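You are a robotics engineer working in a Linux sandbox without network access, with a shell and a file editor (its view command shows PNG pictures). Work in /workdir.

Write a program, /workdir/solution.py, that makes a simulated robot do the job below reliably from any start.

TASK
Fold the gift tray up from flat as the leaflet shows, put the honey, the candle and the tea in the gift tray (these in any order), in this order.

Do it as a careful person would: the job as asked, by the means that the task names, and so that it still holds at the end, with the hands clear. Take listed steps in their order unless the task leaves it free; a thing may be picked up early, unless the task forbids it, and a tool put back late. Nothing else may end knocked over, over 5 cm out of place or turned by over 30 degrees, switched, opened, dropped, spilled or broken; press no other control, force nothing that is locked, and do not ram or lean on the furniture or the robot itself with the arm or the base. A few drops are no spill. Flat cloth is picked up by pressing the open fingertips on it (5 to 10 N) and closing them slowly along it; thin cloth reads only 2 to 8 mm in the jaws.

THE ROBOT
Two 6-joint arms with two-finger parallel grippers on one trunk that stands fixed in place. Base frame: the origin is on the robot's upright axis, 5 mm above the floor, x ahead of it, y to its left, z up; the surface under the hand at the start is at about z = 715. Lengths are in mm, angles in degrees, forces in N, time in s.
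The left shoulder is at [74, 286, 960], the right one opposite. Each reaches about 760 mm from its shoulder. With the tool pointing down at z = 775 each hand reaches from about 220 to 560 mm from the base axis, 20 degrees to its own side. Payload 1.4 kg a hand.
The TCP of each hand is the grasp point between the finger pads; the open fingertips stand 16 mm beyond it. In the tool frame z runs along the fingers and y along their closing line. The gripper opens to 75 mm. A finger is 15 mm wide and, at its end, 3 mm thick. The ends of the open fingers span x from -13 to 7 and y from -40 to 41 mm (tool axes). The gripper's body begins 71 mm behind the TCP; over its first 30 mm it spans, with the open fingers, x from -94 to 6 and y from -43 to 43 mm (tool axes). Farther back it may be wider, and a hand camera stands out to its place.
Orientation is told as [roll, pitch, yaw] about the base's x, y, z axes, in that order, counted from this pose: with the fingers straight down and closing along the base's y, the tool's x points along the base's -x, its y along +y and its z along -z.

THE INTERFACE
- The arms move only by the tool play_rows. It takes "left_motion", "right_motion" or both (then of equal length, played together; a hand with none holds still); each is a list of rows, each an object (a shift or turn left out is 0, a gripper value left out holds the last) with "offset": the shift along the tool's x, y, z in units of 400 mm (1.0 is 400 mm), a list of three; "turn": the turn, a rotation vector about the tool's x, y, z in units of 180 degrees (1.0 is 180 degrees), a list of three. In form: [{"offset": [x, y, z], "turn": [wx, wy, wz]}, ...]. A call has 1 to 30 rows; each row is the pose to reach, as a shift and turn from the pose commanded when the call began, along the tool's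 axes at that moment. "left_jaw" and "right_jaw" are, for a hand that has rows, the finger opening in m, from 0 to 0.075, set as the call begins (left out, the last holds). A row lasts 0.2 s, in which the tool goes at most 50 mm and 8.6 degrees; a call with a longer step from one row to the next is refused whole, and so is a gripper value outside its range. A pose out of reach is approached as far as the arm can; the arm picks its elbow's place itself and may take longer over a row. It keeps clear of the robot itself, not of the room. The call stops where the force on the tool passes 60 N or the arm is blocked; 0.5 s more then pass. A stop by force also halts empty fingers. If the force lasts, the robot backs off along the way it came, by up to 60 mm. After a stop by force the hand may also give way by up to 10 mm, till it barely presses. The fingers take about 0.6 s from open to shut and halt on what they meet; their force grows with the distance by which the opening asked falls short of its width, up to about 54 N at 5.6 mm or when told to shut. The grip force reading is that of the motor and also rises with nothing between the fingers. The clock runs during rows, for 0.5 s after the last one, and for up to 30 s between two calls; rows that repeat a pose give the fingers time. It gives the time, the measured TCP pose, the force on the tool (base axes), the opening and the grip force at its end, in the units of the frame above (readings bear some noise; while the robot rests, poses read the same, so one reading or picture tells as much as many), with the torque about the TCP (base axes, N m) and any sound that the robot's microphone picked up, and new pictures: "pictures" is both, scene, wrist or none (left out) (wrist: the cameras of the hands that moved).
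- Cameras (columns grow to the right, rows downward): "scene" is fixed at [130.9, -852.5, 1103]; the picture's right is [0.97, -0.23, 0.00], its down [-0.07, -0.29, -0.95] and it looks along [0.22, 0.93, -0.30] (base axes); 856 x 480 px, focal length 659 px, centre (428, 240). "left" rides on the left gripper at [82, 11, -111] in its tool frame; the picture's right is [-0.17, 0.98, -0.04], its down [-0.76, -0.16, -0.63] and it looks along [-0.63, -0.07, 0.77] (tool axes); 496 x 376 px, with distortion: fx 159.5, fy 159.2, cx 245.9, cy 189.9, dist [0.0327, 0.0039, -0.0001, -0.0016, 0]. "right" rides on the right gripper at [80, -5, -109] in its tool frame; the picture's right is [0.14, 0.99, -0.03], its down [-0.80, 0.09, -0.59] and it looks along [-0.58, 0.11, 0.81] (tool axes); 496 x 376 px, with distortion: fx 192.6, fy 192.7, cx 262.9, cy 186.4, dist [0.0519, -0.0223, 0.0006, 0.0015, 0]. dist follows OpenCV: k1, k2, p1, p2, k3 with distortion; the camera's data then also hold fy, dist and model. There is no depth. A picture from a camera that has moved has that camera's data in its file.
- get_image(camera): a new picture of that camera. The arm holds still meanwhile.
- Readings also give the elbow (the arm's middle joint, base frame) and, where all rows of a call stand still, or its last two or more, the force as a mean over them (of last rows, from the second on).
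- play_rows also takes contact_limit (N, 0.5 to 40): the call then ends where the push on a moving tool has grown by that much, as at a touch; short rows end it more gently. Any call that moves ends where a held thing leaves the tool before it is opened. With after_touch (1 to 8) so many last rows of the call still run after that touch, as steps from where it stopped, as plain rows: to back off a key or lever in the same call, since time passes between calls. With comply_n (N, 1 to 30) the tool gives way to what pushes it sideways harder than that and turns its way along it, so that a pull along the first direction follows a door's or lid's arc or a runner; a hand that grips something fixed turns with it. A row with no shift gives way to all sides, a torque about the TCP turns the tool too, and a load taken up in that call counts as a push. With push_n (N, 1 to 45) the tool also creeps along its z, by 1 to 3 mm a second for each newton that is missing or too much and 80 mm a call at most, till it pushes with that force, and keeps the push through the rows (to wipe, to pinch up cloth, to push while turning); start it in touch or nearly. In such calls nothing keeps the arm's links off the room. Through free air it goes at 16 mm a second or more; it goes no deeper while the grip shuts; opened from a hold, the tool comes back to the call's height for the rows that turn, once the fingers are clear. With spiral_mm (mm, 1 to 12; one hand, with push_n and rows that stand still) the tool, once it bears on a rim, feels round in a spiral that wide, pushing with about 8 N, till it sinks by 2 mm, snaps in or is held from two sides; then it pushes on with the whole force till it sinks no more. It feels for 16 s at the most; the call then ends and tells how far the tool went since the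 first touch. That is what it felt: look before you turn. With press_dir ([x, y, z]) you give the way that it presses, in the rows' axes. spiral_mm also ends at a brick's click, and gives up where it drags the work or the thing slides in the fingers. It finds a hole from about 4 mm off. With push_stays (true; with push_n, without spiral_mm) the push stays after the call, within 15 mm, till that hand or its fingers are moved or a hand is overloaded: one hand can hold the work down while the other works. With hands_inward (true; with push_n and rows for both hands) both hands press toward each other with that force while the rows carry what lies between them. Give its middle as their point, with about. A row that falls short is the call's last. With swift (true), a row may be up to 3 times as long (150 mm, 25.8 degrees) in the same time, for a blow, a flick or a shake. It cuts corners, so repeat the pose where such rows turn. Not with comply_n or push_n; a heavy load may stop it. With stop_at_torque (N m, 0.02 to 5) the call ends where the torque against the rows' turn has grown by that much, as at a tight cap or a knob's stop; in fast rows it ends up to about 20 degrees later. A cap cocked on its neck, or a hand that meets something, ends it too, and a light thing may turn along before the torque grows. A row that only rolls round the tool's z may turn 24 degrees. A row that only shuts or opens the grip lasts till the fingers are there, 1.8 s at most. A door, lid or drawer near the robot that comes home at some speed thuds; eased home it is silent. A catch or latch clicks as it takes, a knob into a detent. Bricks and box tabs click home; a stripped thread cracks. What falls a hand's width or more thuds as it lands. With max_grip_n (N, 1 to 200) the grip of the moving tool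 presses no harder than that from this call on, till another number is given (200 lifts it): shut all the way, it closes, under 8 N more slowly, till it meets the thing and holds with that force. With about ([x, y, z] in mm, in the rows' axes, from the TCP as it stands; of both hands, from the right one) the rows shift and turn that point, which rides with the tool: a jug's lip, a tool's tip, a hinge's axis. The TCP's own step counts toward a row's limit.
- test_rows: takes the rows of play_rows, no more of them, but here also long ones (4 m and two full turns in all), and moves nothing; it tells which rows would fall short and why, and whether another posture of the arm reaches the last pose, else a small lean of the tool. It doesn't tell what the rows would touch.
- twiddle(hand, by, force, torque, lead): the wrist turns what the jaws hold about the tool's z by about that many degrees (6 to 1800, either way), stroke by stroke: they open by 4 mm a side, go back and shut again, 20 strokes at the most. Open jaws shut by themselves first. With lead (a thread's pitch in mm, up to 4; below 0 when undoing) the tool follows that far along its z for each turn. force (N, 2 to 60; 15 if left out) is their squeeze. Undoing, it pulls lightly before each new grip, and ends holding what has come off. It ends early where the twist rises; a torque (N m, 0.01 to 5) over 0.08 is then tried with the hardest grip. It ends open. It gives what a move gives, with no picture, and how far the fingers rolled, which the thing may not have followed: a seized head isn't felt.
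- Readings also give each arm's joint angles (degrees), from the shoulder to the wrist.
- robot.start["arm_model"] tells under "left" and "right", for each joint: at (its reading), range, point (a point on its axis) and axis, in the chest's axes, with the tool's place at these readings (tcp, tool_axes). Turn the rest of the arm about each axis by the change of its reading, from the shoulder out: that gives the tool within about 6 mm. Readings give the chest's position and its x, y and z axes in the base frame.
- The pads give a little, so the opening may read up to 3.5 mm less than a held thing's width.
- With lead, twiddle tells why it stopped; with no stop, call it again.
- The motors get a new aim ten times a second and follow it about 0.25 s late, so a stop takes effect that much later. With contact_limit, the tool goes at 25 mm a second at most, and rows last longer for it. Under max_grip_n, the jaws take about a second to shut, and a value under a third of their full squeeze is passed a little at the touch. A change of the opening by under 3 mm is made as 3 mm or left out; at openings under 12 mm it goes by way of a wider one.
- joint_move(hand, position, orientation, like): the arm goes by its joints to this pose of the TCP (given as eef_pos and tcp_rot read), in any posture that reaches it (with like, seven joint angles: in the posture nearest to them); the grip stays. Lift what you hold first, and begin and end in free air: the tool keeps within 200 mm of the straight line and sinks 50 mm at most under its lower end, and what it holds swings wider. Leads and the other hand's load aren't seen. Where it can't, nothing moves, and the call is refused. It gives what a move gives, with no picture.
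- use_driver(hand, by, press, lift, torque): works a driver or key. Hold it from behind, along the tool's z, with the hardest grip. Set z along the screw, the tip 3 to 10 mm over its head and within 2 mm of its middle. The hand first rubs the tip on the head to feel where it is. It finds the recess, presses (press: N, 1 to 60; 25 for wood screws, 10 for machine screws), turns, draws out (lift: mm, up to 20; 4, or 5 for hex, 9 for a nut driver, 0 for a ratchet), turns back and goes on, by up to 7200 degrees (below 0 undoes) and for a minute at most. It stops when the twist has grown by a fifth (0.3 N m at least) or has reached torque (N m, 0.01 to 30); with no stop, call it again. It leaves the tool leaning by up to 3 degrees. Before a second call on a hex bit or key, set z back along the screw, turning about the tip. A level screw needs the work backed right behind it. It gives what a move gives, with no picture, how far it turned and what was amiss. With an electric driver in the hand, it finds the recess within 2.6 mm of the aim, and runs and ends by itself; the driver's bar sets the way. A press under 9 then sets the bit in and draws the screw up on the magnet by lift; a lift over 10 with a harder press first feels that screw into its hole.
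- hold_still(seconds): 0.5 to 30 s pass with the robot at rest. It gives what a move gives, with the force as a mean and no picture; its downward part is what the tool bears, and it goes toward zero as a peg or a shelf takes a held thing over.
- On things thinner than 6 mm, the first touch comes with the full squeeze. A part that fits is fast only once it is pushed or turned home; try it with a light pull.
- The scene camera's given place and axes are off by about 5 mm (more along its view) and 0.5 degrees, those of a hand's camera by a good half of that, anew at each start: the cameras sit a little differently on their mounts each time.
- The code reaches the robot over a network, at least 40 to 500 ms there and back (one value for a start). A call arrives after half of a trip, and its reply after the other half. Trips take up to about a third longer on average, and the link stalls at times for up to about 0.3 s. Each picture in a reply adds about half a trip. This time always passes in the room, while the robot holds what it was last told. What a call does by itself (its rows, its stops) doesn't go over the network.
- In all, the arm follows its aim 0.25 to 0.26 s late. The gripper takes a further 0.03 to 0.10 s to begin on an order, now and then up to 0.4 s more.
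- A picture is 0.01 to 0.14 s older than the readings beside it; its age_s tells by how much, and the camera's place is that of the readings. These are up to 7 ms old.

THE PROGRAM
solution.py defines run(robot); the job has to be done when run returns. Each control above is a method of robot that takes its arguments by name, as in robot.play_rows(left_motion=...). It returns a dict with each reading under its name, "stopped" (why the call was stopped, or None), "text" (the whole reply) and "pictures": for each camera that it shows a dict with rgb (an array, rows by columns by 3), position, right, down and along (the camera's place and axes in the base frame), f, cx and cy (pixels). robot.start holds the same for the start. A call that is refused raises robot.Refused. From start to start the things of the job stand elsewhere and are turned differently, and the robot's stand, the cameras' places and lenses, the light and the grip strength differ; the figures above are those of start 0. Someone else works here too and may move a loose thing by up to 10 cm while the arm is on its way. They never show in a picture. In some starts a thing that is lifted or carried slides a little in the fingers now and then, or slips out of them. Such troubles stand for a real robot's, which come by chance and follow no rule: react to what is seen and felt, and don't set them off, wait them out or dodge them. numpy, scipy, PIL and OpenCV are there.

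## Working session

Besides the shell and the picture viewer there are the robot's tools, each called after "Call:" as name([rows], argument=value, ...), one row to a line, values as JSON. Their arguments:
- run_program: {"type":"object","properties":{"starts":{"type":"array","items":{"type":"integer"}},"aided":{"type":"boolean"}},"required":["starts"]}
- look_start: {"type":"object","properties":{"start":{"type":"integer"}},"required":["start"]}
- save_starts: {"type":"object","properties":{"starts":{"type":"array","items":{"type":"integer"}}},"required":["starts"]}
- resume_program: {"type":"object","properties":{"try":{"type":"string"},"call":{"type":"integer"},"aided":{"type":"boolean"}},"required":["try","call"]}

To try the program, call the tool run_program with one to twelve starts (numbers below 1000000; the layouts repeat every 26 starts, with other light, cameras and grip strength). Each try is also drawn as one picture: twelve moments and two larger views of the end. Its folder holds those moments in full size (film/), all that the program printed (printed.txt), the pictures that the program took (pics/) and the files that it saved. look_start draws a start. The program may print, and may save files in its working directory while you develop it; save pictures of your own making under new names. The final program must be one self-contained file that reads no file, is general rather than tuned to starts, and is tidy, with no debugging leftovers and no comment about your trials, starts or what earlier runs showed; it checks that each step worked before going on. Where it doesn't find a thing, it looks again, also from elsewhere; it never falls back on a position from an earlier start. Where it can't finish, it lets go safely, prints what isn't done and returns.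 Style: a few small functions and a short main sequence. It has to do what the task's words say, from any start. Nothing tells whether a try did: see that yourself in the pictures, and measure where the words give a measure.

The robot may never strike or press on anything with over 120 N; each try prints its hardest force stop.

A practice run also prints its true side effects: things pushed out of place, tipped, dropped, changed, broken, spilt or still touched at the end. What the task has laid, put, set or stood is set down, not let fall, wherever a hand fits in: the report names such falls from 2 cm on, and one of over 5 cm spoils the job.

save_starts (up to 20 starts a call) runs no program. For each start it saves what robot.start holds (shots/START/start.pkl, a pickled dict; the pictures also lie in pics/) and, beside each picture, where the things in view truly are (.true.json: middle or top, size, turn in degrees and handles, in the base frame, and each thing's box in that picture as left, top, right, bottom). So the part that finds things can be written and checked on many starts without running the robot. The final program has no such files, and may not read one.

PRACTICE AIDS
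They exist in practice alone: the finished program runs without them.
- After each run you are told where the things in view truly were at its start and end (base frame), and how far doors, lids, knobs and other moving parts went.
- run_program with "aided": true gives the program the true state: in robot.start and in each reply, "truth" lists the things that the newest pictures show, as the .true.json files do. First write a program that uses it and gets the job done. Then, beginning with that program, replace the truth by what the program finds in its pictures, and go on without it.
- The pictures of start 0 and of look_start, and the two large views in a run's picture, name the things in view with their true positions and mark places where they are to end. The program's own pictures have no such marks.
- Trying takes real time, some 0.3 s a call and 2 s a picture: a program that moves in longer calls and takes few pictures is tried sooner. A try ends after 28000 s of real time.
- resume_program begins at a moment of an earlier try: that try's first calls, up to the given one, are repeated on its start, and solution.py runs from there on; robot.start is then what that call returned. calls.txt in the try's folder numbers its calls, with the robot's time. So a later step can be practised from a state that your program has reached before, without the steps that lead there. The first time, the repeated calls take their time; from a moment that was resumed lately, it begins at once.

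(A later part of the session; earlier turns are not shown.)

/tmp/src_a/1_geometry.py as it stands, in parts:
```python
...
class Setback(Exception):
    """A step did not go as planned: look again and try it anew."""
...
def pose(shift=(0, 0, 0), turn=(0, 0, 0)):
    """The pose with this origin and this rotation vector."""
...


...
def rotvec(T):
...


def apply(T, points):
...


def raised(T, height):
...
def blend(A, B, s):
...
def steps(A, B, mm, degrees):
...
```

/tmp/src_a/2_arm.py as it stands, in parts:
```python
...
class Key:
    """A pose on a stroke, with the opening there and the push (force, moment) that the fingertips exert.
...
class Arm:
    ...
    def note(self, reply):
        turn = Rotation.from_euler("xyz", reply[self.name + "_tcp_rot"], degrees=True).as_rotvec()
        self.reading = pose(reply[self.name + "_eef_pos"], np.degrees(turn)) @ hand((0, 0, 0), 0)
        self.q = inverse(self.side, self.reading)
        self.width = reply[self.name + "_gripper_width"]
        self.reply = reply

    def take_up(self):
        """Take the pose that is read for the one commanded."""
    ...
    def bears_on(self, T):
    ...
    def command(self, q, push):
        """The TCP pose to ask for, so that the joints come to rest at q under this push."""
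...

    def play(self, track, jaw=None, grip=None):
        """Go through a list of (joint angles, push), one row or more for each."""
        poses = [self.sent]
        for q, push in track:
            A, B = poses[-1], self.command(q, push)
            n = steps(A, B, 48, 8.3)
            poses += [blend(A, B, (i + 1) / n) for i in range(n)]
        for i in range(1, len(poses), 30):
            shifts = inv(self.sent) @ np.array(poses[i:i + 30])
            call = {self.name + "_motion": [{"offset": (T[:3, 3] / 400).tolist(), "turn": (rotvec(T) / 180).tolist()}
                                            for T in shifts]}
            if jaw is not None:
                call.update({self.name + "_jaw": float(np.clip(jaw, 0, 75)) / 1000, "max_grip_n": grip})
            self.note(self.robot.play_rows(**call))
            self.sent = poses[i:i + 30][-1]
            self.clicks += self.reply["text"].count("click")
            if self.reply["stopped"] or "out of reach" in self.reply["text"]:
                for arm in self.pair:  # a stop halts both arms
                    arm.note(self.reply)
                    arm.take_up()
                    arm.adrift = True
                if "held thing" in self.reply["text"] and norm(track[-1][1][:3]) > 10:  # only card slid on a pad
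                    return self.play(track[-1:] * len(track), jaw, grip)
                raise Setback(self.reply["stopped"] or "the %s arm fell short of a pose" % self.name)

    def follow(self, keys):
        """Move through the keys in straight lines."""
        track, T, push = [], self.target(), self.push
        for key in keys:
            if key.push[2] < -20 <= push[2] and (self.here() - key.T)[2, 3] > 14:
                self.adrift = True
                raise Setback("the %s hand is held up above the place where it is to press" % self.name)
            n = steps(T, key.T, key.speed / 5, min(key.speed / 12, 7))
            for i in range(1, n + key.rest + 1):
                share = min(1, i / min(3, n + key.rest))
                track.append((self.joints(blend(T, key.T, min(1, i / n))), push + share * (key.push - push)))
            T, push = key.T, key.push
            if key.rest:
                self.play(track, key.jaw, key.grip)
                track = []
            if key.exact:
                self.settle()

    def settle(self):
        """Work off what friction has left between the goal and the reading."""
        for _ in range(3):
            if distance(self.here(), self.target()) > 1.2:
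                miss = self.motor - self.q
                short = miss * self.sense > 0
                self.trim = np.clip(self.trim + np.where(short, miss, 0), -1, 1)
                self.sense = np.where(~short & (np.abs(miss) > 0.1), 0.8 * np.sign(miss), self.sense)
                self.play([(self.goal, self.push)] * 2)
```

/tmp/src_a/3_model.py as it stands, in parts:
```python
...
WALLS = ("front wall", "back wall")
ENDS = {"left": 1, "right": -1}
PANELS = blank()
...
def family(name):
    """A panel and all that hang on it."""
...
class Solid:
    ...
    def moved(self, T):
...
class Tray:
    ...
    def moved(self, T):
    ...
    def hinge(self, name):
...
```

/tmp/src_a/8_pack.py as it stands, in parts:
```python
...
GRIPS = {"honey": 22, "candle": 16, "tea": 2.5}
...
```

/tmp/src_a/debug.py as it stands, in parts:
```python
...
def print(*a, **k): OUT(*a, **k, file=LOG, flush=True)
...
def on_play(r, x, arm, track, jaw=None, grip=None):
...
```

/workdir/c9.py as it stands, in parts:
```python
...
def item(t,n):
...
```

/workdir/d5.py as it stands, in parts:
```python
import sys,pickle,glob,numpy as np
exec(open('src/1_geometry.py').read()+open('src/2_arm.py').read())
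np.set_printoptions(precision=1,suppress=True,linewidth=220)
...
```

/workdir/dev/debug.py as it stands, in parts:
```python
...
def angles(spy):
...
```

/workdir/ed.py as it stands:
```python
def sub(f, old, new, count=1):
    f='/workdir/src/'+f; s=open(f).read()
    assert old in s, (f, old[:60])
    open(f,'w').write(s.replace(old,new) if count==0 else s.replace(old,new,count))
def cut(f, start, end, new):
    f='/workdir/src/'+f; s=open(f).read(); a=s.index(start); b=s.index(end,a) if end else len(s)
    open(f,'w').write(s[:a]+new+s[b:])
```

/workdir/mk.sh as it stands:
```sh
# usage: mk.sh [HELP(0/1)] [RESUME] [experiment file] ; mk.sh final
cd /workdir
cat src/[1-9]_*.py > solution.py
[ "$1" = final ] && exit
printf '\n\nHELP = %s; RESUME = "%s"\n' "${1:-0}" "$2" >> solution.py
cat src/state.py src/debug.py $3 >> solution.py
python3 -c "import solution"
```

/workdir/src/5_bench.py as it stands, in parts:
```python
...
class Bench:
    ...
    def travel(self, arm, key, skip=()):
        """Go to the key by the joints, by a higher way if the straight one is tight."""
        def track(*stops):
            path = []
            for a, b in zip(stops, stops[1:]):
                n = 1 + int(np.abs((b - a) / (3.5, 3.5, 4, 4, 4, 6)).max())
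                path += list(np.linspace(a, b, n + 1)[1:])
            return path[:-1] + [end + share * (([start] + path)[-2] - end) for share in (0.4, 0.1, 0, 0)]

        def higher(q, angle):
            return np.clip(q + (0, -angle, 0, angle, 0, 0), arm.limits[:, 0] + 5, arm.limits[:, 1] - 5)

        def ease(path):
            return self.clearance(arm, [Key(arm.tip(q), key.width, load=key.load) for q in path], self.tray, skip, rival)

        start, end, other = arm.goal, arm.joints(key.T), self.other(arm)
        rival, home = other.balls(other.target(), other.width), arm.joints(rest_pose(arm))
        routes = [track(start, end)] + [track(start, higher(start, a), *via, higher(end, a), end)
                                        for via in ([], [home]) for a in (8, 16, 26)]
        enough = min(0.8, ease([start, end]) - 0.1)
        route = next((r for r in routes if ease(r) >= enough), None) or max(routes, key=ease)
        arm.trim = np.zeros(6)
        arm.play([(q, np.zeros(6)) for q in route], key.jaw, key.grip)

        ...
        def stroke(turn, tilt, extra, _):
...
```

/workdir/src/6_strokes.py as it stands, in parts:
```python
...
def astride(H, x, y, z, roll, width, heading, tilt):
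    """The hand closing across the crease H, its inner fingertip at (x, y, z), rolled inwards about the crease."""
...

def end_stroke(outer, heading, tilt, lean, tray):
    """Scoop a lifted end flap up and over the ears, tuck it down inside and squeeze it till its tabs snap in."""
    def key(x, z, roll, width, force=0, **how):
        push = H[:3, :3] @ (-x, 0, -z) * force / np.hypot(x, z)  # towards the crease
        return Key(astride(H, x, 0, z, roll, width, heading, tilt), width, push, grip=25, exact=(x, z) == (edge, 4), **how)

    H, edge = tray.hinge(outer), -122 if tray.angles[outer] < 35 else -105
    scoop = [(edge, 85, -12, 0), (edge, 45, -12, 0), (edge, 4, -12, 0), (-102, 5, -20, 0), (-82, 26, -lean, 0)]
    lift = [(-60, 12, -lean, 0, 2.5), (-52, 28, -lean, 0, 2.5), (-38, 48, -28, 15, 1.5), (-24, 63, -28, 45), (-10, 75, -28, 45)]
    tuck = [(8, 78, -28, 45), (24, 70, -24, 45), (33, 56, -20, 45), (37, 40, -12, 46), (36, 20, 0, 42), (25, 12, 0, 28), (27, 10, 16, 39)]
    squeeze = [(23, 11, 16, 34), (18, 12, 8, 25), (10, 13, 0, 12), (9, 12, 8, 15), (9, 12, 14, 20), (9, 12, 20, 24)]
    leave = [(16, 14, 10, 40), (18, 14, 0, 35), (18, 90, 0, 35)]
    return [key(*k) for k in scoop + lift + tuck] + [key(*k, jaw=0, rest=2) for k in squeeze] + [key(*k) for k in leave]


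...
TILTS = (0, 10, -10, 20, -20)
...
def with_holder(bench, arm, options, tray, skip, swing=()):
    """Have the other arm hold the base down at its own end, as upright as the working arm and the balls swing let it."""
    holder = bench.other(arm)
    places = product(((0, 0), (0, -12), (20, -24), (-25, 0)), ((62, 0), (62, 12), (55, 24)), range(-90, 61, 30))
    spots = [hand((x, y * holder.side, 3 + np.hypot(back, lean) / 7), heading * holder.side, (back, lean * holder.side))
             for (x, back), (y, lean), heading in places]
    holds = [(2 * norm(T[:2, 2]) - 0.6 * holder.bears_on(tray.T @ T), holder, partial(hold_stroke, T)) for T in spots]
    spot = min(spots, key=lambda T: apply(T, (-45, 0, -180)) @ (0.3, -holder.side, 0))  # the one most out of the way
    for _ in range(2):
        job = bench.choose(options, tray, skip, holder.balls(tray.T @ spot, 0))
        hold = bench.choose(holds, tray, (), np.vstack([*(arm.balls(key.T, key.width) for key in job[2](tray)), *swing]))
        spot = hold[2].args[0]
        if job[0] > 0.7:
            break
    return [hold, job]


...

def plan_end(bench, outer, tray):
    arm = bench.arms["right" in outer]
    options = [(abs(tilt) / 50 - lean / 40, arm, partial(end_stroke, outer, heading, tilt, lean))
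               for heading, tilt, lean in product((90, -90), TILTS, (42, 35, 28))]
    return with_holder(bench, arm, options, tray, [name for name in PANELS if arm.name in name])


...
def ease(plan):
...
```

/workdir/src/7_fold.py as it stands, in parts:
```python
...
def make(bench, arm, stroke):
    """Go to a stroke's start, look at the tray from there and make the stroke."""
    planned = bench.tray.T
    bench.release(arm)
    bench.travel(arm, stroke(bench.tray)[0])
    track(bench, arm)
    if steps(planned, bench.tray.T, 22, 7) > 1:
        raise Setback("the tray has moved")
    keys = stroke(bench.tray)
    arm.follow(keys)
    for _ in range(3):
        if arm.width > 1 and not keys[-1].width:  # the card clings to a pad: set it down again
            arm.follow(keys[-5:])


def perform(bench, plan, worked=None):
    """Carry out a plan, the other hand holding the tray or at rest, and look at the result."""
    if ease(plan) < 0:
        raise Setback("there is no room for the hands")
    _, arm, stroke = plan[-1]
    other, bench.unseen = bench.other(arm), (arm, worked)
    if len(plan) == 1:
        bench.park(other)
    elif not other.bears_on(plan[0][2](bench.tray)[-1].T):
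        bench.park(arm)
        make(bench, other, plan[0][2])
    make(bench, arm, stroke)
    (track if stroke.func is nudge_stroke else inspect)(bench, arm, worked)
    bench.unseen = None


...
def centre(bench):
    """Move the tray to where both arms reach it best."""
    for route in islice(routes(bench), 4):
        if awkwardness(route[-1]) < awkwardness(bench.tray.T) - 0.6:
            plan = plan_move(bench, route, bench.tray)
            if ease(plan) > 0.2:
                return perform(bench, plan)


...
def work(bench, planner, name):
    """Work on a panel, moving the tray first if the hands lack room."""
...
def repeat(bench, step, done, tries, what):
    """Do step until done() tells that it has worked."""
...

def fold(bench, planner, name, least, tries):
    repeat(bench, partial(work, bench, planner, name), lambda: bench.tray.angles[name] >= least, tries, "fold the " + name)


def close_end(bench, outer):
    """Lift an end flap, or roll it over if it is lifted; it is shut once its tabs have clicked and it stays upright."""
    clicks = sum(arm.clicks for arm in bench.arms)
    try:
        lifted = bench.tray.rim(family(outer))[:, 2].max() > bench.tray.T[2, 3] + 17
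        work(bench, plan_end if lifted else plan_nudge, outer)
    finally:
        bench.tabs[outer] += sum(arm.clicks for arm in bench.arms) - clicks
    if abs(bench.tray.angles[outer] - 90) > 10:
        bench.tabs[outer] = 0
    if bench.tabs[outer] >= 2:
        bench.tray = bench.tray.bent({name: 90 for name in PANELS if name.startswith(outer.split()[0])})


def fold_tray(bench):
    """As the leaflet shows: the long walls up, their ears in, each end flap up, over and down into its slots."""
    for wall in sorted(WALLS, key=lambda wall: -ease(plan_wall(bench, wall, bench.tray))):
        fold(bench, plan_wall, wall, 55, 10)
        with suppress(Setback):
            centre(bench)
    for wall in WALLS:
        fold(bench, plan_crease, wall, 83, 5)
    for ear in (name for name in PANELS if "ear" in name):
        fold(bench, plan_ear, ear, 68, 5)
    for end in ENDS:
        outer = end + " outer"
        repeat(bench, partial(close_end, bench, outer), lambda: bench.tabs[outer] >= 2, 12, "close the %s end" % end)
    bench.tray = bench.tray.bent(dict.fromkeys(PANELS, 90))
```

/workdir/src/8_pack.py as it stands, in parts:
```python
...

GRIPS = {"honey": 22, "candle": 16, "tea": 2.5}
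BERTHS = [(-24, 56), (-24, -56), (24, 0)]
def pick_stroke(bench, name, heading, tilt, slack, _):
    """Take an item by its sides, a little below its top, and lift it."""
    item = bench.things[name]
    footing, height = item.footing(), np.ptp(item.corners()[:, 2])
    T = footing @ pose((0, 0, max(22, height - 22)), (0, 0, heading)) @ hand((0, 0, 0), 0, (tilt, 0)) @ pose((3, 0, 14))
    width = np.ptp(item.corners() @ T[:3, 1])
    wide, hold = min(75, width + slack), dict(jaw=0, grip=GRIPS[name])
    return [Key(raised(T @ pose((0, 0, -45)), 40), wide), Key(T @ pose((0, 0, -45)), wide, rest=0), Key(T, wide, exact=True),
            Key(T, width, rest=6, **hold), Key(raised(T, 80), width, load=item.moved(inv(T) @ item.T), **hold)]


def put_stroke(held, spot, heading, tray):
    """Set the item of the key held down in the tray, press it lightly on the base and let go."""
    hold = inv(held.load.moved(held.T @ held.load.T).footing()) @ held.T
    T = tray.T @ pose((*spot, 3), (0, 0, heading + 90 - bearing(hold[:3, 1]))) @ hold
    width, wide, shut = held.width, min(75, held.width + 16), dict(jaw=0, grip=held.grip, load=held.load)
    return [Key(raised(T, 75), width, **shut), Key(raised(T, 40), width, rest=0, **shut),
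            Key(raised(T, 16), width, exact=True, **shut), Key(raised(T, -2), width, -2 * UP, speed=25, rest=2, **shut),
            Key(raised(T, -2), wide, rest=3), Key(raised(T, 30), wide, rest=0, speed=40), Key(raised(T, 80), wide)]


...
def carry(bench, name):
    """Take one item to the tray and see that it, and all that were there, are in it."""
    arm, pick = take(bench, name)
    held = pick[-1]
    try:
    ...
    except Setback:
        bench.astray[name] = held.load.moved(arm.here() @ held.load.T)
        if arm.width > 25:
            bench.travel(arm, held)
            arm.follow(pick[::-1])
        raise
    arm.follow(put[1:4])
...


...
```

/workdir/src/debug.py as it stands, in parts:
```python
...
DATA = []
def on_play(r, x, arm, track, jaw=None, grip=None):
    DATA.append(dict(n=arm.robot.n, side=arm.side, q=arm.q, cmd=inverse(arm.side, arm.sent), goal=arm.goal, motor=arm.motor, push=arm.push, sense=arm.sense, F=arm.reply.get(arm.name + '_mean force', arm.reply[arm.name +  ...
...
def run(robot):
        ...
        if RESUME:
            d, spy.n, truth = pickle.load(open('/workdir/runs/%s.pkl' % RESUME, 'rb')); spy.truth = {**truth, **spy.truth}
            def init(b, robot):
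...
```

```bash
cd /workdir && cat > /tmp/p1.py <<'P'
import sys; sys.path.insert(0,'/workdir')
from ed import *
cut('6_strokes.py','def end_stroke','    squeeze = ','''def prop_stroke(name, spot, heading, tilt, tray):
    """Push a wall that has come to lean outwards back to upright."""
    way = [Key(astride(tray.hinge(name), x, spot, z, 0, 0, heading, tilt)) for x, z in ((-35, 95), (-35, 32), (2, 32))]
    return way + way[1::-1]


def end_stroke(outer, heading, tilt, lean, tray):
    """Scoop a lifted end flap up and over the ears, tuck it down inside and squeeze it till its tabs snap in."""
    def key(x, z, roll, width=0, force=0, **how):
        push = H[:3, :3] @ (-x, 0, -z) * force / np.hypot(x, z)  # towards the crease
        return Key(astride(H, x, 0, z, roll, width, heading, tilt), width, push, grip=25, exact=z == 4, **how)

    H = tray.hinge(outer)
    if sum(tray.angles[name] for name in family(outer)) < 75:
        scoop = [(-122, 85, -12), (-122, 45, -12), (-122, 4, -12), (-102, 5, -20), (-82, 26, -lean),
                 (-60, 12, -lean, 0, 2.5), (-52, 28, -lean, 0, 2.5), (-38, 48, -28, 15, 1.5)]
    else:  # it is curled up: raise it by its outer panel
        scoop = [(-100, 85, -12), (-100, 45, -12), (-100, 4, -12), (-72, 6, -lean), (-50, 6, -lean), (-42, 20, -lean),
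                 (-30, 34, -28), (-4, 42, -20), (-55, 42, -28)]
    lift = [(-24, 63, -28, 45), (-10, 73, -35, 55), (9, 73, -35, 66)]
    tuck = [(25, 70, -32, 54), (33, 56, -20, 45), (37, 40, -12, 46), (36, 20, 0, 42), (25, 12, 0, 28), (27, 10, 16, 39)]
''')
sub('6_strokes.py','''def plan_end(''','''def plan_prop(bench, name, tray):
    arm = bench.arms[0]
    options = [(abs(tilt) / 50 + spot / 300, arm, partial(prop_stroke, name, PANELS[name].hinge[1, 1] * spot, heading, tilt))
               for spot, heading, tilt in product((45, 65, 85), (90, -90), TILTS)]
    return with_holder(bench, arm, options, tray, family(name))


def plan_end(''')
sub('6_strokes.py','''    holds = [(2 * norm(T[:2, 2]) - 0.6 * holder.bears_on(tray.T @ T), holder, partial(hold_stroke, T)) for T in spots]
''','''    holds = [(2 * norm(T[:2, 2]) + abs(apply(T, (-22, 0, -55))[0]) / 80 - 0.6 * holder.bears_on(tray.T @ T),
              holder, partial(hold_stroke, T)) for T in spots]
''')
sub('7_fold.py','(track if stroke.func is nudge_stroke else inspect)','(track if stroke.func in (nudge_stroke, prop_stroke) else inspect)')
cut('7_fold.py','def fold(','def close_end','''def fold(bench, planner, name, wanted, least, tries):
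    """Work on a panel till it stays at the angle wanted; with each try a little less will do, down to least."""
    demands = iter(np.linspace(wanted, least, tries + 1))
    repeat(bench, partial(work, bench, planner, name), lambda: bench.tray.angles[name] >= next(demands), tries, "fold the " + name)


def prop_walls(bench):
    """Set both walls upright: if they lean, their ears stand up in the way of the first end flap."""
    for wall in WALLS:
        plan = plan_prop(bench, wall, bench.tray)
        if ease(plan) > 0:
            perform(bench, plan, wall)


''')
sub('7_fold.py','''        work(bench, plan_end if''','''        if lifted and max(bench.tabs.values()) < 2:
            prop_walls(bench)
        work(bench, plan_end if''')
sub('7_fold.py','plan_wall, wall, 55, 10','plan_wall, wall, 56, 52, 12')
sub('7_fold.py','wall, 83, 5','wall, 87, 78, 5')
sub('7_fold.py','ear, 68, 5','ear, 70, 60, 5')
cut('2_arm.py','    def play(','    def follow','''    def play(self, track, key=None):
        """Go through a list of (joint angles, push), one row or more for each, with the jaws set as for key."""
        poses = [self.sent]
        for q, push in track:
            A, B = poses[-1], self.command(q, push)
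            n = steps(A, B, 48, 8.3)
            poses += [blend(A, B, (i + 1) / n) for i in range(n)]
        for i in range(1, len(poses), 30):
            shifts = inv(self.sent) @ np.array(poses[i:i + 30])
            call = {self.name + "_motion": [{"offset": (T[:3, 3] / 400).tolist(), "turn": (rotvec(T) / 180).tolist()}
                                            for T in shifts]}
            if key:
                call.update({self.name + "_jaw": float(np.clip(key.jaw, 0, 75)) / 1000, "max_grip_n": key.grip})
            self.note(self.robot.play_rows(**call))
            self.sent = poses[i:i + 30][-1]
            self.clicks += self.reply["text"].count("click")
            if self.reply["stopped"] or "out of reach" in self.reply["text"]:
                return self.halted(track, key)

    def halted(self, track, key):
        """A stop has halted both arms on this track; go on only if it was card that slid off a pad."""
        for arm in self.pair:
            arm.note(self.reply)
            arm.take_up()
            arm.adrift = True
        if "held thing" not in self.reply["text"] or not key or key.load:
            raise Setback(self.reply["stopped"] or "the %s arm fell short of a pose" % self.name)
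        self.play(track[1 + np.argmin([norm(q - self.q) for q, _ in track]):], key)

''')
sub('2_arm.py','self.play(track, key.jaw, key.grip)','self.play(track, key)')
sub('2_arm.py','''        self.width = reply[self.name + "_gripper_width"]
''','''        self.width, self.squeeze = reply[self.name + "_gripper_width"], reply[self.name + "_gripper_force"]
''')
sub('2_arm.py','''    def settle(self):''','''    def close_on(self, key):
        """Close step by step till the fingers halt, and give that setting: in one go they overshoot and crush a carton."""
        for jaw in np.arange(self.width - 4, 20, -3.2):
            self.play([(self.goal, self.push)] * 2, Key(key.T, jaw, grip=key.grip))
            if self.width > jaw + 4:
                return jaw
        raise Setback("there is nothing between the fingers")

    def settle(self):''')
sub('5_bench.py','for q in route], key.jaw, key.grip)','for q in route], key)')
sub('debug.py','def on_play(r, x, arm, track, jaw=None, grip=None)','def on_play(r, x, arm, track, key=None)')
sub('8_pack.py','GRIPS = {"honey": 22, "candle": 16, "tea": 2.5}','GRIPS = {"honey": 20, "candle": 20, "tea": 3}')
cut('8_pack.py','    wide, hold = min(75','def put_stroke','''    wide, before = min(75, width + slack), T @ pose((0, 0, -45))
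    return [Key(raised(before, 40), wide), Key(before, wide, rest=0), Key(T, wide, exact=True),
            Key(raised(T, 80), width, grip=GRIPS[name], load=item.moved(inv(T) @ item.T))]


''')
sub('8_pack.py','dict(jaw=0, grip=held.grip','dict(jaw=held.jaw, grip=held.grip')
sub('8_pack.py','''    arm.follow(keys)
    if arm.width < 25:
''','''    arm.follow(keys[:-1])
    keys[-1].jaw = arm.close_on(keys[-1])
    arm.follow(keys[-1:])
    if arm.squeeze < 0.5:
''')
sub('8_pack.py','''        if arm.width > 25:
            bench.travel(arm, held)
            arm.follow(pick[::-1])
''','''        if arm.squeeze > 0.5:  # set it back where it stood
            bench.travel(arm, held)
            arm.follow([Key(pick[-2].T, held.jaw, grip=held.grip)] + pick[-2::-1])
''')
P
python3 /tmp/p1.py; cat > exp.py <<'P'

def experiment(b):
    for end in ENDS:
        outer = end + " outer"
        repeat(b, partial(close_end, b, outer), lambda: b.tabs[outer] >= 2, 2, "close the %s end" % end)
P
sh mk.sh 0 066_start2/s399 exp.py
```

```text
(no output)
```

Call:
resume_program(try="066_start2", call=399, aided=true)

```text
start 2: the program ran to its end; ended at 1038 s after 109 calls; force stops 0; side effects: gift right back ear is still touched; picture: runs/069_start2/film.png
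truly, at the start (base frame, mm): gift tray middle [343.0, -14.0, 728.0], turned -92.0 degrees; honey middle [445.0, 285.0, 755.0], turned 118.0 degrees; gift tray inside top [347.0, -14.0, 729.0], turned -92.0 degrees; candle middle [506.0, -313.0, 760.0], turned -24.0 degrees; tea middle [322.0, -303.0, 766.0], turned -93.0 degrees; gift tray front wall middle [250.0, -11.0, 728.0], turned to 0.0 degrees (shut 90.0, open 0.0); gift tray left front ear middle [255.0, 118.0, 728.0], turned to 0.0 degrees (shut 90.0, open 0.0); gift tray left outer wall middle [347.0, 116.0, 728.0], turned to 0.0 degrees (shut 90.0, open 0.0); gift tray left wall top middle [347.0, 146.0, 728.0], turned to 0.0 degrees (shut 90.0, open 0.0); gift tray left inner wall middle [348.0, 175.0, 728.0], turned to 0.0 degrees (shut 90.0, open 0.0); gift tray right inner wall middle [338.0, -203.0, 728.0], turned to 0.0 degrees (shut 90.0, open 0.0); gift tray right wall top middle [339.0, -174.0, 728.0], turned to 0.0 degrees (shut 90.0, open 0.0); gift tray back wall middle [436.0, -17.0, 728.0], turned to 0.0 degrees (shut 90.0, open 0.0); gift tray left back ear middle [438.0, 113.0, 728.0], turned to 0.0 degrees (shut 90.0, open 0.0); gift tray right outer wall middle [339.0, -144.0, 728.0], turned to 0.0 degrees (shut 90.0, open 0.0); gift tray right front ear middle [248.0, -141.0, 728.0], turned to 0.0 degrees (shut 90.0, open 0.0)
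truly, at the end (base frame, mm): gift tray middle [374.0, -9.0, 734.0], turned -92.0 degrees; honey middle [445.0, 285.0, 755.0], turned 118.0 degrees; gift tray inside top [378.0, -10.0, 735.0], turned -92.0 degrees; tea middle [322.0, -303.0, 766.0], turned -93.0 degrees; gift tray right front ear middle [334.0, -112.0, 754.0], turned to 85.2 degrees (shut 90.0, open 0.0); gift tray right outer wall middle [370.0, -139.0, 728.0], turned to 3.3 degrees (shut 90.0, open 0.0); gift tray right wall top middle [369.0, -169.0, 728.0], turned to 0.1 degrees (shut 90.0, open 0.0); gift tray front wall middle [307.0, -9.0, 760.0], turned to 88.8 degrees (shut 90.0, open 0.0); gift tray back wall middle [440.0, -13.0, 760.0], turned to 91.4 degrees (shut 90.0, open 0.0); gift tray left back ear middle [415.0, 94.0, 764.0], turned to 78.2 degrees (shut 90.0, open 0.0); gift tray right inner wall middle [368.0, -198.0, 728.0], turned to -0.0 degrees (shut 90.0, open 0.0); gift tray left inner wall middle [379.0, 142.0, 776.0], turned to 64.8 degrees (shut 90.0, open 0.0); leaflet middle [624.0, 22.0, 846.0], turned -85.0 degrees; gift tray left outer wall middle [379.0, 120.0, 743.0], turned to 4.3 degrees (shut 90.0, open 0.0); gift tray left front ear middle [340.0, 96.0, 765.0], turned to 78.6 degrees (shut 90.0, open 0.0); gift tray left wall top middle [379.0, 149.0, 749.0], turned to 37.2 degrees (shut 90.0, open 0.0)
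truly, parts that move: gift tray front wall turns from 90 (shut) to 0 (open) degrees: 0 at the start, 0 to 155.6 on the way, 88.8 at the end; gift tray left front ear turns from 90 (shut) to 0 (open) degrees: 0 at the start, -61.9 to 155.8 on the way, 78.6 at the end; gift tray left outer wall turns from 90 (shut) to 0 (open) degrees: 0 at the start, 0 to 91.5 on the way, 4.3 at the end; gift tray left wall top turns from 90 (shut) to 0 (open) degrees: 0 at the start, 0 to 71.4 on the way, 37.2 at the end; gift tray left inner wall turns from 90 (shut) to 0 (open) degrees: 0 at the start, 0 to 113.9 on the way, 64.8 at the end; gift tray right inner wall turns from 90 (shut) to 0 (open) degrees: 0 at the start, 0 to 0 on the way, -0 at the end; gift tray right wall top turns from 90 (shut) to 0 (open) degrees: 0 at the start, 0 to 0.1 on the way, 0.1 at the end; gift tray back wall turns from 90 (shut) to 0 (open) degrees: 0 at the start, 0 to 151.4 on the way, 91.4 at the end
Trying again to close the left end: the tray does not look as expected
END calls 508 time 1037.5 cpu 16
```

```bash
cd /workdir && sh lg.sh 069 0 470 | grep -E "PLAN|[FB]W=|TEXT" | cut -c1-150 | head -24; python3 e7.py 069 0 900 0 16
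```

```text
#399 t841 PLAN 1.0 r hold_stroke [] + 0.9 l prop_stroke ['front wall', (85.0), -90, 20]
 .400 l [-88 342 198] err [-2 -2 1] F [3 0 2] w 0.0 g 42.0 (374,-10,-2) FW=86 BW=79 LFE=86 LBE=81 LO=24 LT=36 LI=65 RFE=85 RBE=83
#414 track (374,-10,-2) d[2.2 -2.9 -1.9] 1.4 tilt0 BW=79+6 LT=36+10 LI=65-8
 .417 l [-71 85 36] err [-7 -1 1] F [-3 0 2] w 0.0 g 42.1 (374,-10,-2) FW=91 LO=23
#420 track (374,-10,-2) d[7.1 -1.9 -1.2] 1.9 tilt0 BW=79+6 LFE=86-97 LT=36+10 LI=65-8 RFE=85-92
#420 t878 PLAN 0.6 r hold_stroke [] + 1.0 l prop_stroke ['back wall', (-65.0), 90, 0]
#435 track (374,-10,-2) d[0.1 -0.1 1.6] 1.0 tilt0 FW=91+4 LFE=86-80 LO=23-4 LT=36+12 LI=65-8 RFE=85-89 RBE=75+7
 .438 l [74 64 36] err [9 -1 2] F [6 -2 0] w 0.0 g 42.8 (374,-10,-2) BW=89 LO=17
#441 t917 PLAN 0.8 r hold_stroke [] + 1.0 l end_stroke ['left outer', 90, 0, 28]
#443 track (374,-10,-2) d[5. 5.6 3.7] 3.1 tilt0 BW=89+8 LFE=86-69 LBE=81-125 LT=36+8 LI=64-9 RFE=85-89 RBE=75-111
 .451 l [1 147 21] err [1 1 -1] F [-1 1 -2] w 0.0 g 42.5 (374,-10,-2) FW=90 BW=88 LBE=82 LO=30
 .452 l [0 136 34] err [0 3 -2] F [0 1 -3] w 0.0 g 42.6 (374,-10,-2) BW=86 LFE=87 LBE=83 LO=46
 .453 l [-1 115 45] err [0 7 1] F [-2 3 2] w 0.0 g 42.9 (374,-10,-2) BW=85 LFE=88 LBE=87 LO=72
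 .459 l [-2 97 52] err [-2 5 2] F [-3 3 2] w 46.7 g 0.3 (374,-10,-2) FW=89 LBE=82 LO=45 LT=46 LI=74
 .461 l [-2 112 28] err [-2 23 7] F [-2 6 4] w 42.1 g 2.1 (374,-10,-2) BW=87 LBE=78 LO=22 LT=52 LI=76
 .462 l [-2 116 26] err [-1 24 12] F [0 2 9] w 32.4 g 25.1 (374,-10,-2) BW=89 LFE=82 LBE=81 LO=20 LT=71 LI=59
 .463 l [-3 106 20] err [-2 11 3] F [-2 3 1] w 39.1 g 0.6 (374,-10,-2) BW=88 LFE=93 LBE=93 LO=21 LT=61 LI=88
 .464 l [-1 113 20] err [-1 16 2] F [1 1 -1] w 21.4 g 18.2 (374,-10,-2) BW=89 LFE=80 LBE=80 LO=6 LT=59 LI=89
 .467 l [-2 112 20] err [-2 10 5] F [-3 4 3] w 14.3 g 25.5 (374,-10,-2) FW=88 LFE=78 LBE=78 LO=1 LT=59 LI=91
441 left  90, 0, 28]
 449 in-75,5 out-75,5 e-3,-1 F1,1 17/36/64 91/89/86/81
 450 in-50,6 out-50,6 e0,0 F0,1 17/36/64 91/89/86/81
 451 in-43,19 out-43,19 e-1,-1 F-1,-2 30/36/64 90/88/86/82
 452 in-33,32 out-33,32 e-3,-2 F-1,-3 46/36/64 90/86/87/83
 453 in-11,43 out-11,43 e-7,1 F-3,2 72/36/64 90/85/88/87
 454 in-58,41 out-58,41 e-3,-1 F1,0 27/36/64 90/85/86/81
 455 in-25,65 out-65,44 e-2,2 F-1,-2 27/36/64 90/85/86/81
 456 in-14,72 out-59,40 e-4,-1 F1,1 27/36/64 90/85/86/81
 457 in8,71 out-46,33 e-1,-2 F-1,1 27/36/64 90/85/86/81
 458 in22,70 out-24,41 e-3,0 F-1,-1 36/42/71 90/85/86/81
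 459 in29,59 out-15,43 e-5,2 F-3,2 45/46/74 89/85/86/82
 460 in26,48 out-19,39 e-11,9 F-5,6 39/47/74 89/85/86/80
 461 in13,25 out-29,28 e-23,7 F-6,4 22/52/76 89/87/86/78
 462 in3,23 out-29,26 e-24,12 F-2,9 20/71/59 89/89/82/81
 463 in16,13 out-22,25 e-11,3 F-3,1 21/61/88 89/88/93/93
 464 in1,15 out-19,22 e-16,2 F1,0 6/59/89 89/89/80/80
```

```bash
cd /workdir && cat > /tmp/p1.py <<'P'
import sys; sys.path.insert(0,'/workdir')
from ed import *
cut('6_strokes.py','''        scoop = [(-122, 85''','    squeeze = ','''        scoop = [(-122, 85, -12), (-122, 45, -12), (-122, 4, -12), (-102, 5, -20), (-82, 26, -lean),
                 (-60, 12, -lean, 0, 2.5), (-52, 28, -lean, 0, 2.5), (-38, 48, -28, 15, 1.5)]
        over = [(-24, 63, -28, 45), (-10, 75, -28, 45), (8, 78, -28, 45), (24, 70, -24, 45), (33, 56, -20, 45)]
    else:  # it is curled up already: the outer finger has to raise it
        scoop = [(-100, 85, -12), (-100, 45, -12), (-100, 4, -12), (-72, 6, -lean), (-50, 6, -lean), (-42, 20, -45),
                 (-31, 34, -50)]
        over = [(-13, 55, -50, 55), (4, 76, -50, 55), (28, 76, -42, 48), (42, 64, -28, 44), (40, 50, -16, 42)]
    tuck = [(37, 40, -12, 46), (36, 20, 0, 42), (25, 12, 0, 28), (27, 10, 16, 39)]
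''')
sub('6_strokes.py','scoop + lift + tuck','scoop + over + tuck')
sub('7_fold.py','''            perform(bench, plan, wall)
''','''            perform(bench, plan)
''')
P
python3 /tmp/p1.py; sh mk.sh 0 066_start2/s399 exp.py
```

```text
(no output)
```

Call:
resume_program(try="066_start2", call=399, aided=true)

```text
start 2: the program ran to its end; ended at 1115 s after 153 calls; force stops 0; side effects: gift is still touched; gift left side is still touched; gift left inner is still touched; picture: runs/070_start2/film.png
truly, at the start (base frame, mm): gift tray middle [343.0, -14.0, 728.0], turned -92.0 degrees; honey middle [445.0, 285.0, 755.0], turned 118.0 degrees; gift tray inside top [347.0, -14.0, 729.0], turned -92.0 degrees; candle middle [506.0, -313.0, 760.0], turned -24.0 degrees; tea middle [322.0, -303.0, 766.0], turned -93.0 degrees; gift tray front wall middle [250.0, -11.0, 728.0], turned to 0.0 degrees (shut 90.0, open 0.0); gift tray left front ear middle [255.0, 118.0, 728.0], turned to 0.0 degrees (shut 90.0, open 0.0); gift tray left outer wall middle [347.0, 116.0, 728.0], turned to 0.0 degrees (shut 90.0, open 0.0); gift tray left wall top middle [347.0, 146.0, 728.0], turned to 0.0 degrees (shut 90.0, open 0.0); gift tray left inner wall middle [348.0, 175.0, 728.0], turned to 0.0 degrees (shut 90.0, open 0.0); gift tray right inner wall middle [338.0, -203.0, 728.0], turned to 0.0 degrees (shut 90.0, open 0.0); gift tray right wall top middle [339.0, -174.0, 728.0], turned to 0.0 degrees (shut 90.0, open 0.0); gift tray back wall middle [436.0, -17.0, 728.0], turned to 0.0 degrees (shut 90.0, open 0.0); gift tray left back ear middle [438.0, 113.0, 728.0], turned to 0.0 degrees (shut 90.0, open 0.0); gift tray right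 outer wall middle [339.0, -144.0, 728.0], turned to 0.0 degrees (shut 90.0, open 0.0); gift tray right front ear middle [248.0, -141.0, 728.0], turned to 0.0 degrees (shut 90.0, open 0.0)
truly, at the end (base frame, mm): gift tray middle [373.0, -12.0, 759.0], turned -92.0 degrees; honey middle [445.0, 285.0, 755.0], turned 118.0 degrees; gift tray inside top [377.0, -13.0, 760.0], turned -92.0 degrees; tea middle [322.0, -303.0, 766.0], turned -93.0 degrees; gift tray left inner wall middle [376.0, 58.0, 830.0], turned to 122.6 degrees (shut 90.0, open 0.0); gift tray left outer wall middle [376.0, 82.0, 816.0], turned to 82.1 degrees (shut 90.0, open 0.0); gift tray left wall top middle [376.0, 77.0, 845.0], turned to 4.2 degrees (shut 90.0, open 0.0); gift tray left front ear middle [339.0, 77.0, 813.0], turned to 89.0 degrees (shut 90.0, open 0.0); gift tray left back ear middle [415.0, 75.0, 815.0], turned to 88.4 degrees (shut 90.0, open 0.0); gift tray right front ear middle [333.0, -116.0, 753.0], turned to 84.9 degrees (shut 90.0, open 0.0); gift tray right back ear middle [410.0, -124.0, 753.0], turned to 74.7 degrees (shut 90.0, open 0.0); gift tray right outer wall middle [370.0, -137.0, 728.0], turned to 17.6 degrees (shut 90.0, open 0.0); gift tray front wall middle [306.0, -18.0, 784.0], turned to 89.0 degrees (shut 90.0, open 0.0); gift tray back wall middle [442.0, -22.0, 784.0], turned to 85.1 degrees (shut 90.0, open 0.0); gift tray right wall top middle [369.0, -167.0, 728.0], turned to 0.0 degrees (shut 90.0, open 0.0); gift tray right inner wall middle [368.0, -196.0, 728.0], turned to -0.0 degrees (shut 90.0, open 0.0)
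truly, parts that move: gift tray front wall turns from 90 (shut) to 0 (open) degrees: 0 at the start, 0 to 91 on the way, 89 at the end; gift tray left front ear turns from 90 (shut) to 0 (open) degrees: 0 at the start, 0 to 90.5 on the way, 89 at the end; gift tray left outer wall turns from 90 (shut) to 0 (open) degrees: 0 at the start, 0 to 90.6 on the way, 82.1 at the end; gift tray left wall top turns from 90 (shut) to 0 (open) degrees: 0 at the start, 0 to 64 on the way, 4.2 at the end; gift tray left inner wall turns from 90 (shut) to 0 (open) degrees: 0 at the start, 0 to 133.3 on the way, 122.6 at the end; gift tray right inner wall turns from 90 (shut) to 0 (open) degrees: 0 at the start, 0 to 0 on the way, -0 at the end; gift tray right wall top turns from 90 (shut) to 0 (open) degrees: 0 at the start, 0 to 0 on the way, 0 at the end; gift tray back wall turns from 90 (shut) to 0 (open) degrees: 0 at the start, 0 to 89.7 on the way, 85.1 at the end
END calls 552 time 1114.7 cpu 20
```

```bash
cd /workdir && sh lg.sh 070 0 900 | grep -E "PLAN|track|TEXT" | cut -c1-150 | head -12; python3 e7.py 070 0 900 3 13 | head -40
```

```text
#399 t841 PLAN 1.0 r hold_stroke [] + 0.9 l prop_stroke ['front wall', (85.0), -90, 20]
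#404 track (374,-10,-2) d[-1. 0.5 0.2] 1.5 tilt0 BW=79+4 LO=24-6 LT=36+11 LI=65-7
#413 track (374,-10,-2) d[2.1 -3.3 -1.6] 1.4 tilt0 BW=79+7 LT=36+11 LI=65-8
#419 track (374,-10,-2) d[6.4 -1.8 -1.4] 1.8 tilt0 BW=79+6 LT=36+11 LI=65-9
#419 t876 PLAN 0.3 r hold_stroke [] + 1.0 l prop_stroke ['back wall', (-65.0), 90, 0]
#424 track (374,-10,-2) d[1.4 0.3 -0.4] 1.3 tilt0 LT=36+11 LI=65-9
#434 track (374,-10,-2) d[0.2 -0.6 1.1] 0.7 tilt0 LT=36+10 LI=65-7 RBE=74+8
#440 track (374,-10,-2) d[3.7 1.9 2.6] 1.3 tilt0 LT=36+10 LI=65-8 RBE=74+8
#440 t915 PLAN 0.8 r hold_stroke [] + 1.0 l end_stroke ['left outer', 90, 0, 28]
#442 track (374,-10,-2) d[5.8 4.7 2.5] 3.4 tilt0 BW=89+7 LT=36+9 LI=65-8 RBE=74+8
#470 track (374,-9,-2) d[4.2 0.6 2.1] 1.2 tilt0 BW=85+8 LT=36+39 LI=70-40 RBE=74+8
#470 t964 PLAN 1.0 r hold_stroke [] + 0.8 l prop_stroke ['front wall', (65.0), -90, 20]
440 left  90, 0, 28]
 450 in-36,27 out-36,27 e-5,-7 F-2,-2 41/36/64 90/86/86/82
 451 in-16,49 out-53,8 e-4,-5 F-2,-2 68/36/64 90/85/88/86
 452 in2,71 out-34,30 e-2,-4 F-1,-3 42/36/65 89/85/86/81
 453 in24,74 out-11,42 e-4,-2 F-2,0 72/36/65 89/82/88/86
 454 in39,64 out0,44 e-3,0 F-3,2 85/36/65 89/82/89/88
 455 in37,50 out-5,39 e-4,0 F-2,1 78/38/68 89/82/88/87
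 456 in37,42 out-9,32 e0,2 F-2,2 75/43/75 89/83/88/87
 457 in39,23 out-2,22 e3,2 F-2,3 84/48/88 89/85/89/88
 458 in27,17 out-1,16 e2,4 F1,5 87/42/108 89/85/89/89
 459 in31,8 out-7,18 e4,-2 F-3,0 87/49/105 89/85/89/89
509 left  90, 0, 28]
 532 in-33,30 out-33,30 e-2,-4 F-1,-3 51/36/70 89/85/86/83
 533 in-14,51 out-50,9 e-1,-4 F-1,-3 80/36/70 89/84/88/88
 534 in5,73 out-31,31 e1,-3 F0,-2 51/36/70 89/84/86/82
 535 in27,74 out-9,42 e-2,-2 F-1,-1 80/36/70 89/82/88/87
 536 in38,62 out-2,42 e-5,-2 F-4,2 90/36/70 89/82/89/90
 537 in35,50 out-5,40 e-5,1 F-3,2 86/36/70 89/82/89/89
 538 in36,41 out-9,31 e-1,1 F-1,2 79/42/79 89/82/88/87
 539 in36,21 out-6,21 e0,1 F-3,2 86/47/90 89/83/89/88
 540 in22,13 out-6,13 e-3,1 F0,4 88/52/104 89/83/89/89
 541 in25,4 out-12,14 e-2,-6 F-4,-2 90/50/102 89/83/89/90
```

```bash
cd /workdir && python3 e7.py 070 0 900 13 25; sh lg.sh 070 420 452 | grep -E "RBE=.*|BW=" | grep -v track | cut -c1-120; python3 e7.py 066.6 380 430 10 25; python3 -c "
from montage import montage; import cv2,glob
f=sorted(glob.glob('runs/070_start2/v*.png')); print(f[-12:]); cv2.imwrite('m1.png',cv2.hconcat([cv2.imread('runs/070_start2/v0470.png'),cv2.imread(f[-1])]))"
```

```text
440 left  90, 0, 28]
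 460 in16,12 out-7,19 e-2,0 F2,-1 90/56/115 89/85/90/90
 461 in11,15 out-1,17 e-1,2 F2,1 90/58/120 89/85/90/90
 462 in11,15 out2,15 e3,2 F4,1 90/58/120 89/85/89/90
 463 in11,14 out1,15 e5,2 F-6,2 90/60/119 89/85/90/90
 464 in11,14 out-2,17 e6,1 F-7,2 90/62/117 89/85/90/90
 465 in11,14 out-4,19 e6,1 F-8,2 90/64/115 89/85/90/90
 466 in19,14 out-20,21 e3,0 F4,-1 88/58/105 89/85/89/89
 467 in21,15 out-14,14 e3,0 F2,0 88/58/104 89/85/89/89
 468 in19,89 out-16,89 e1,-1 F0,-2 51/36/70 89/85/87/83
 469 in24,127 out24,127 e3,-1 F0,-2 51/36/70 89/85/87/83
509 left  90, 0, 28]
 542 in20,5 out-13,15 e-3,-5 F1,-1 90/26/129 89/83/90/89
 543 in24,8 out-8,12 e2,-4 F3,-1 90/16/133 89/83/89/89
 544 in24,7 out-5,7 e5,-6 F6,-2 90/18/132 89/83/89/89
 545 in18,3 out-7,6 e4,-9 F-3,0 90/29/130 89/83/90/89
 546 in11,4 out-10,9 e1,-8 F-6,0 90/43/126 89/84/90/89
 547 in12,14 out-10,21 e3,2 F-10,2 90/46/124 89/84/90/90
 548 in26,8 out-12,14 e11,-6 F5,-3 87/32/114 89/84/89/89
 549 in32,15 out-7,14 e12,0 F6,0 86/13/122 89/84/89/89
 550 in38,49 out-5,48 e16,-42 F8,-18 83/12/117 89/84/89/88
 551 in48,77 out4,79 e6,-51 F4,-24 82/5/121 89/85/89/88
 .431 r [-23 -56 4] err [2 -1 -1] F [-1 -1 35] w 0.0 g 39.7 (374,-10,-2) BW=80 RBE=74
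 .437 l [74 63 35] err [9 -2 1] F [6 -2 0] w 0.0 g 41.9 (374,-10,-2) BW=89 LO=18
 .449 l [-2 150 16] err [-2 5 -5] F [0 1 3] w 0.0 g 42.5 (374,-10,-2) BW=88 LO=25 LI=64
 .450 l [-2 140 29] err [-2 5 -7] F [2 2 -2] w 0.0 g 42.1 (374,-10,-2) FW=90 BW=86 LBE=82 LO=41
 .451 l [-3 138 30] err [-3 4 -5] F [2 2 -2] w 55.2 g 0.0 (374,-10,-2) BW=85 LFE=88 LBE=86 LO=68
382 right  -90, 0, 42]
 414 in41,29 out-1,28 e5,9 F-4,5 90/99/21 88/88/90/90
 415 in25,18 out-2,18 e0,6 F-1,5 90/99/49 88/88/90/90
 416 in30,9 out-8,19 e3,-2 F-4,2 90/98/54 88/88/89/89
 417 in20,13 out-7,20 e0,1 F2,0 90/79/86 88/88/90/90
 418 in9,16 out-3,17 e-3,3 F1,0 90/76/103 88/88/90/90
 419 in7,16 out-2,16 e-1,3 F3,0 89/72/108 88/88/89/89
 420 in8,14 out-2,15 e2,2 F-7,2 90/76/103 88/88/90/90
    heard: click, click
 421 in9,14 out-4,17 e3,1 F-8,2 90/80/99 88/88/90/90
 422 in9,16 out-6,21 e4,2 F-7,2 90/82/98 88/88/90/90
 423 in15,13 out-24,20 e-1,-1 F3,-1 89/82/96 88/88/89/89
 424 in16,11 out-19,11 e-2,-3 F2,-1 89/82/96 89/88/89/89
 425 in16,89 out-18,89 e-2,-1 F1,-2 89/82/96 89/88/89/89
 426 in19,127 out19,127 e-2,-1 F-4,-1 89/82/96 89/89/89/89
 428 in-312,205 out-312,205 e0,-1 F1,1 89/82/96 89/89/89/89
['runs/070_start2/v0440.png', 'runs/070_start2/v0442.png', 'runs/070_start2/v0470.png', 'runs/070_start2/v0475.png', 'runs/070_start2/v0484.png', 'runs/070_start2/v0490.png', 'runs/070_start2/v0495.png', 'runs/070_start2/v0503.png', 'runs/070_start2/v0509.png', 'runs/070_start2/v0514.png', 'runs/070_start2/v0523.png', 'runs/070_start2/v0552.png']
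```

View /workdir/m1.png

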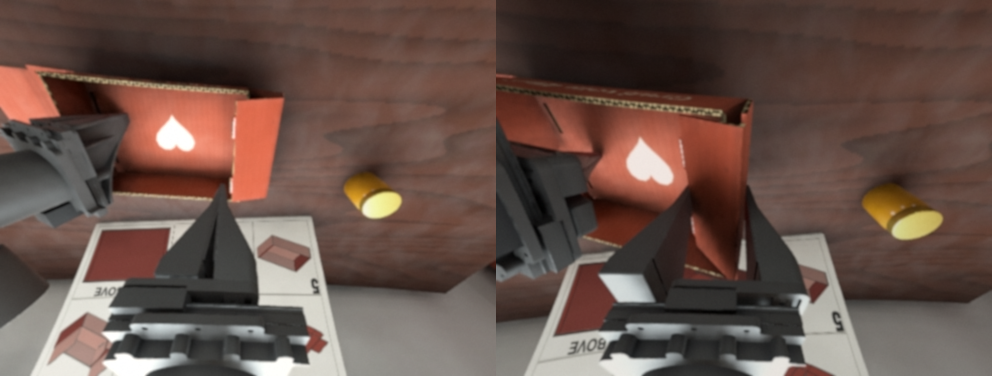

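```bash
cd /workdir && cat > /tmp/p1.py <<'P'
import sys; sys.path.insert(0,'/workdir')
from ed import *
sub('6_strokes.py','''(24, 70, -24, 45), (33, 56, -20, 45)]
''','''(24, 70, -24, 45), (33, 56, -20, 45)]
        tuck = [(37, 40, -12, 46), (36, 20, 0, 42), (25, 12, 0, 28), (27, 10, 16, 39)]
        squeeze = [(23, 11, 16, 34), (18, 12, 8, 25)]
''')
cut('6_strokes.py','''    tuck = [(37, 40, -12, 46), (36, 20, 0, 42), (25, 12, 0, 28), (27, 10, 16, 39)]
    squeeze = [(23, 11, 16, 34), (18, 12, 8, 25), (10''','    return [key(*k) for k in scoop','''        tuck, squeeze = [(34, 40, -8, 36), (24, 30, 0, 26)], [(13, 21, 0, 15)]
    squeeze += [(10, 13, 0, 12), (9, 12, 8, 15), (9, 12, 14, 20), (9, 12, 20, 24)]
    leave = [(20, 14, 10, 44), (30, 14, 0, 48), (30, 90, 0, 48)]
''')
sub('6_strokes.py','width, push, grip=25, exact','width, push, grip=25 + 25 * (x == 9), exact')
P
python3 /tmp/p1.py; sed -n '/^def end_stroke/,/^# ---/p' src/6_strokes.py; cat > exp.py <<'P'

def experiment(b):
    for i in range(2):
        work(b, plan_end, 'left outer')
        if sum(a.clicks for a in b.arms): break
P
sh mk.sh 0 070_start2/s440 exp.py
```

```text
def end_stroke(outer, heading, tilt, lean, tray):
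    """Scoop a lifted end flap up and over the ears, tuck it down inside and squeeze it till its tabs snap in."""
    def key(x, z, roll, width=0, force=0, **how):
        push = H[:3, :3] @ (-x, 0, -z) * force / np.hypot(x, z)  # towards the crease
        return Key(astride(H, x, 0, z, roll, width, heading, tilt), width, push, grip=25 + 25 * (x == 9), exact=z == 4, **how)

    H = tray.hinge(outer)
    if sum(tray.angles[name] for name in family(outer)) < 75:
        scoop = [(-122, 85, -12), (-122, 45, -12), (-122, 4, -12), (-102, 5, -20), (-82, 26, -lean),
                 (-60, 12, -lean, 0, 2.5), (-52, 28, -lean, 0, 2.5), (-38, 48, -28, 15, 1.5)]
        over = [(-24, 63, -28, 45), (-10, 75, -28, 45), (8, 78, -28, 45), (24, 70, -24, 45), (33, 56, -20, 45)]
        tuck = [(37, 40, -12, 46), (36, 20, 0, 42), (25, 12, 0, 28), (27, 10, 16, 39)]
        squeeze = [(23, 11, 16, 34), (18, 12, 8, 25)]
    else:  # it is curled up already: the outer finger has to raise it
        scoop = [(-100, 85, -12), (-100, 45, -12), (-100, 4, -12), (-72, 6, -lean), (-50, 6, -lean), (-42, 20, -45),
                 (-31, 34, -50)]
        over = [(-13, 55, -50, 55), (4, 76, -50, 55), (28, 76, -42, 48), (42, 64, -28, 44), (40, 50, -16, 42)]
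        tuck, squeeze = [(34, 40, -8, 36), (24, 30, 0, 26)], [(13, 21, 0, 15)]
    squeeze += [(10, 13, 0, 12), (9, 12, 8, 15), (9, 12, 14, 20), (9, 12, 20, 24)]
    leave = [(20, 14, 10, 44), (30, 14, 0, 48), (30, 90, 0, 48)]
    return [key(*k) for k in scoop + over + tuck] + [key(*k, jaw=0, rest=2) for k in squeeze] + [key(*k) for k in leave]


# ---------------------------------------------------------------- plans: lists of (clearance, arm, stroke)
```

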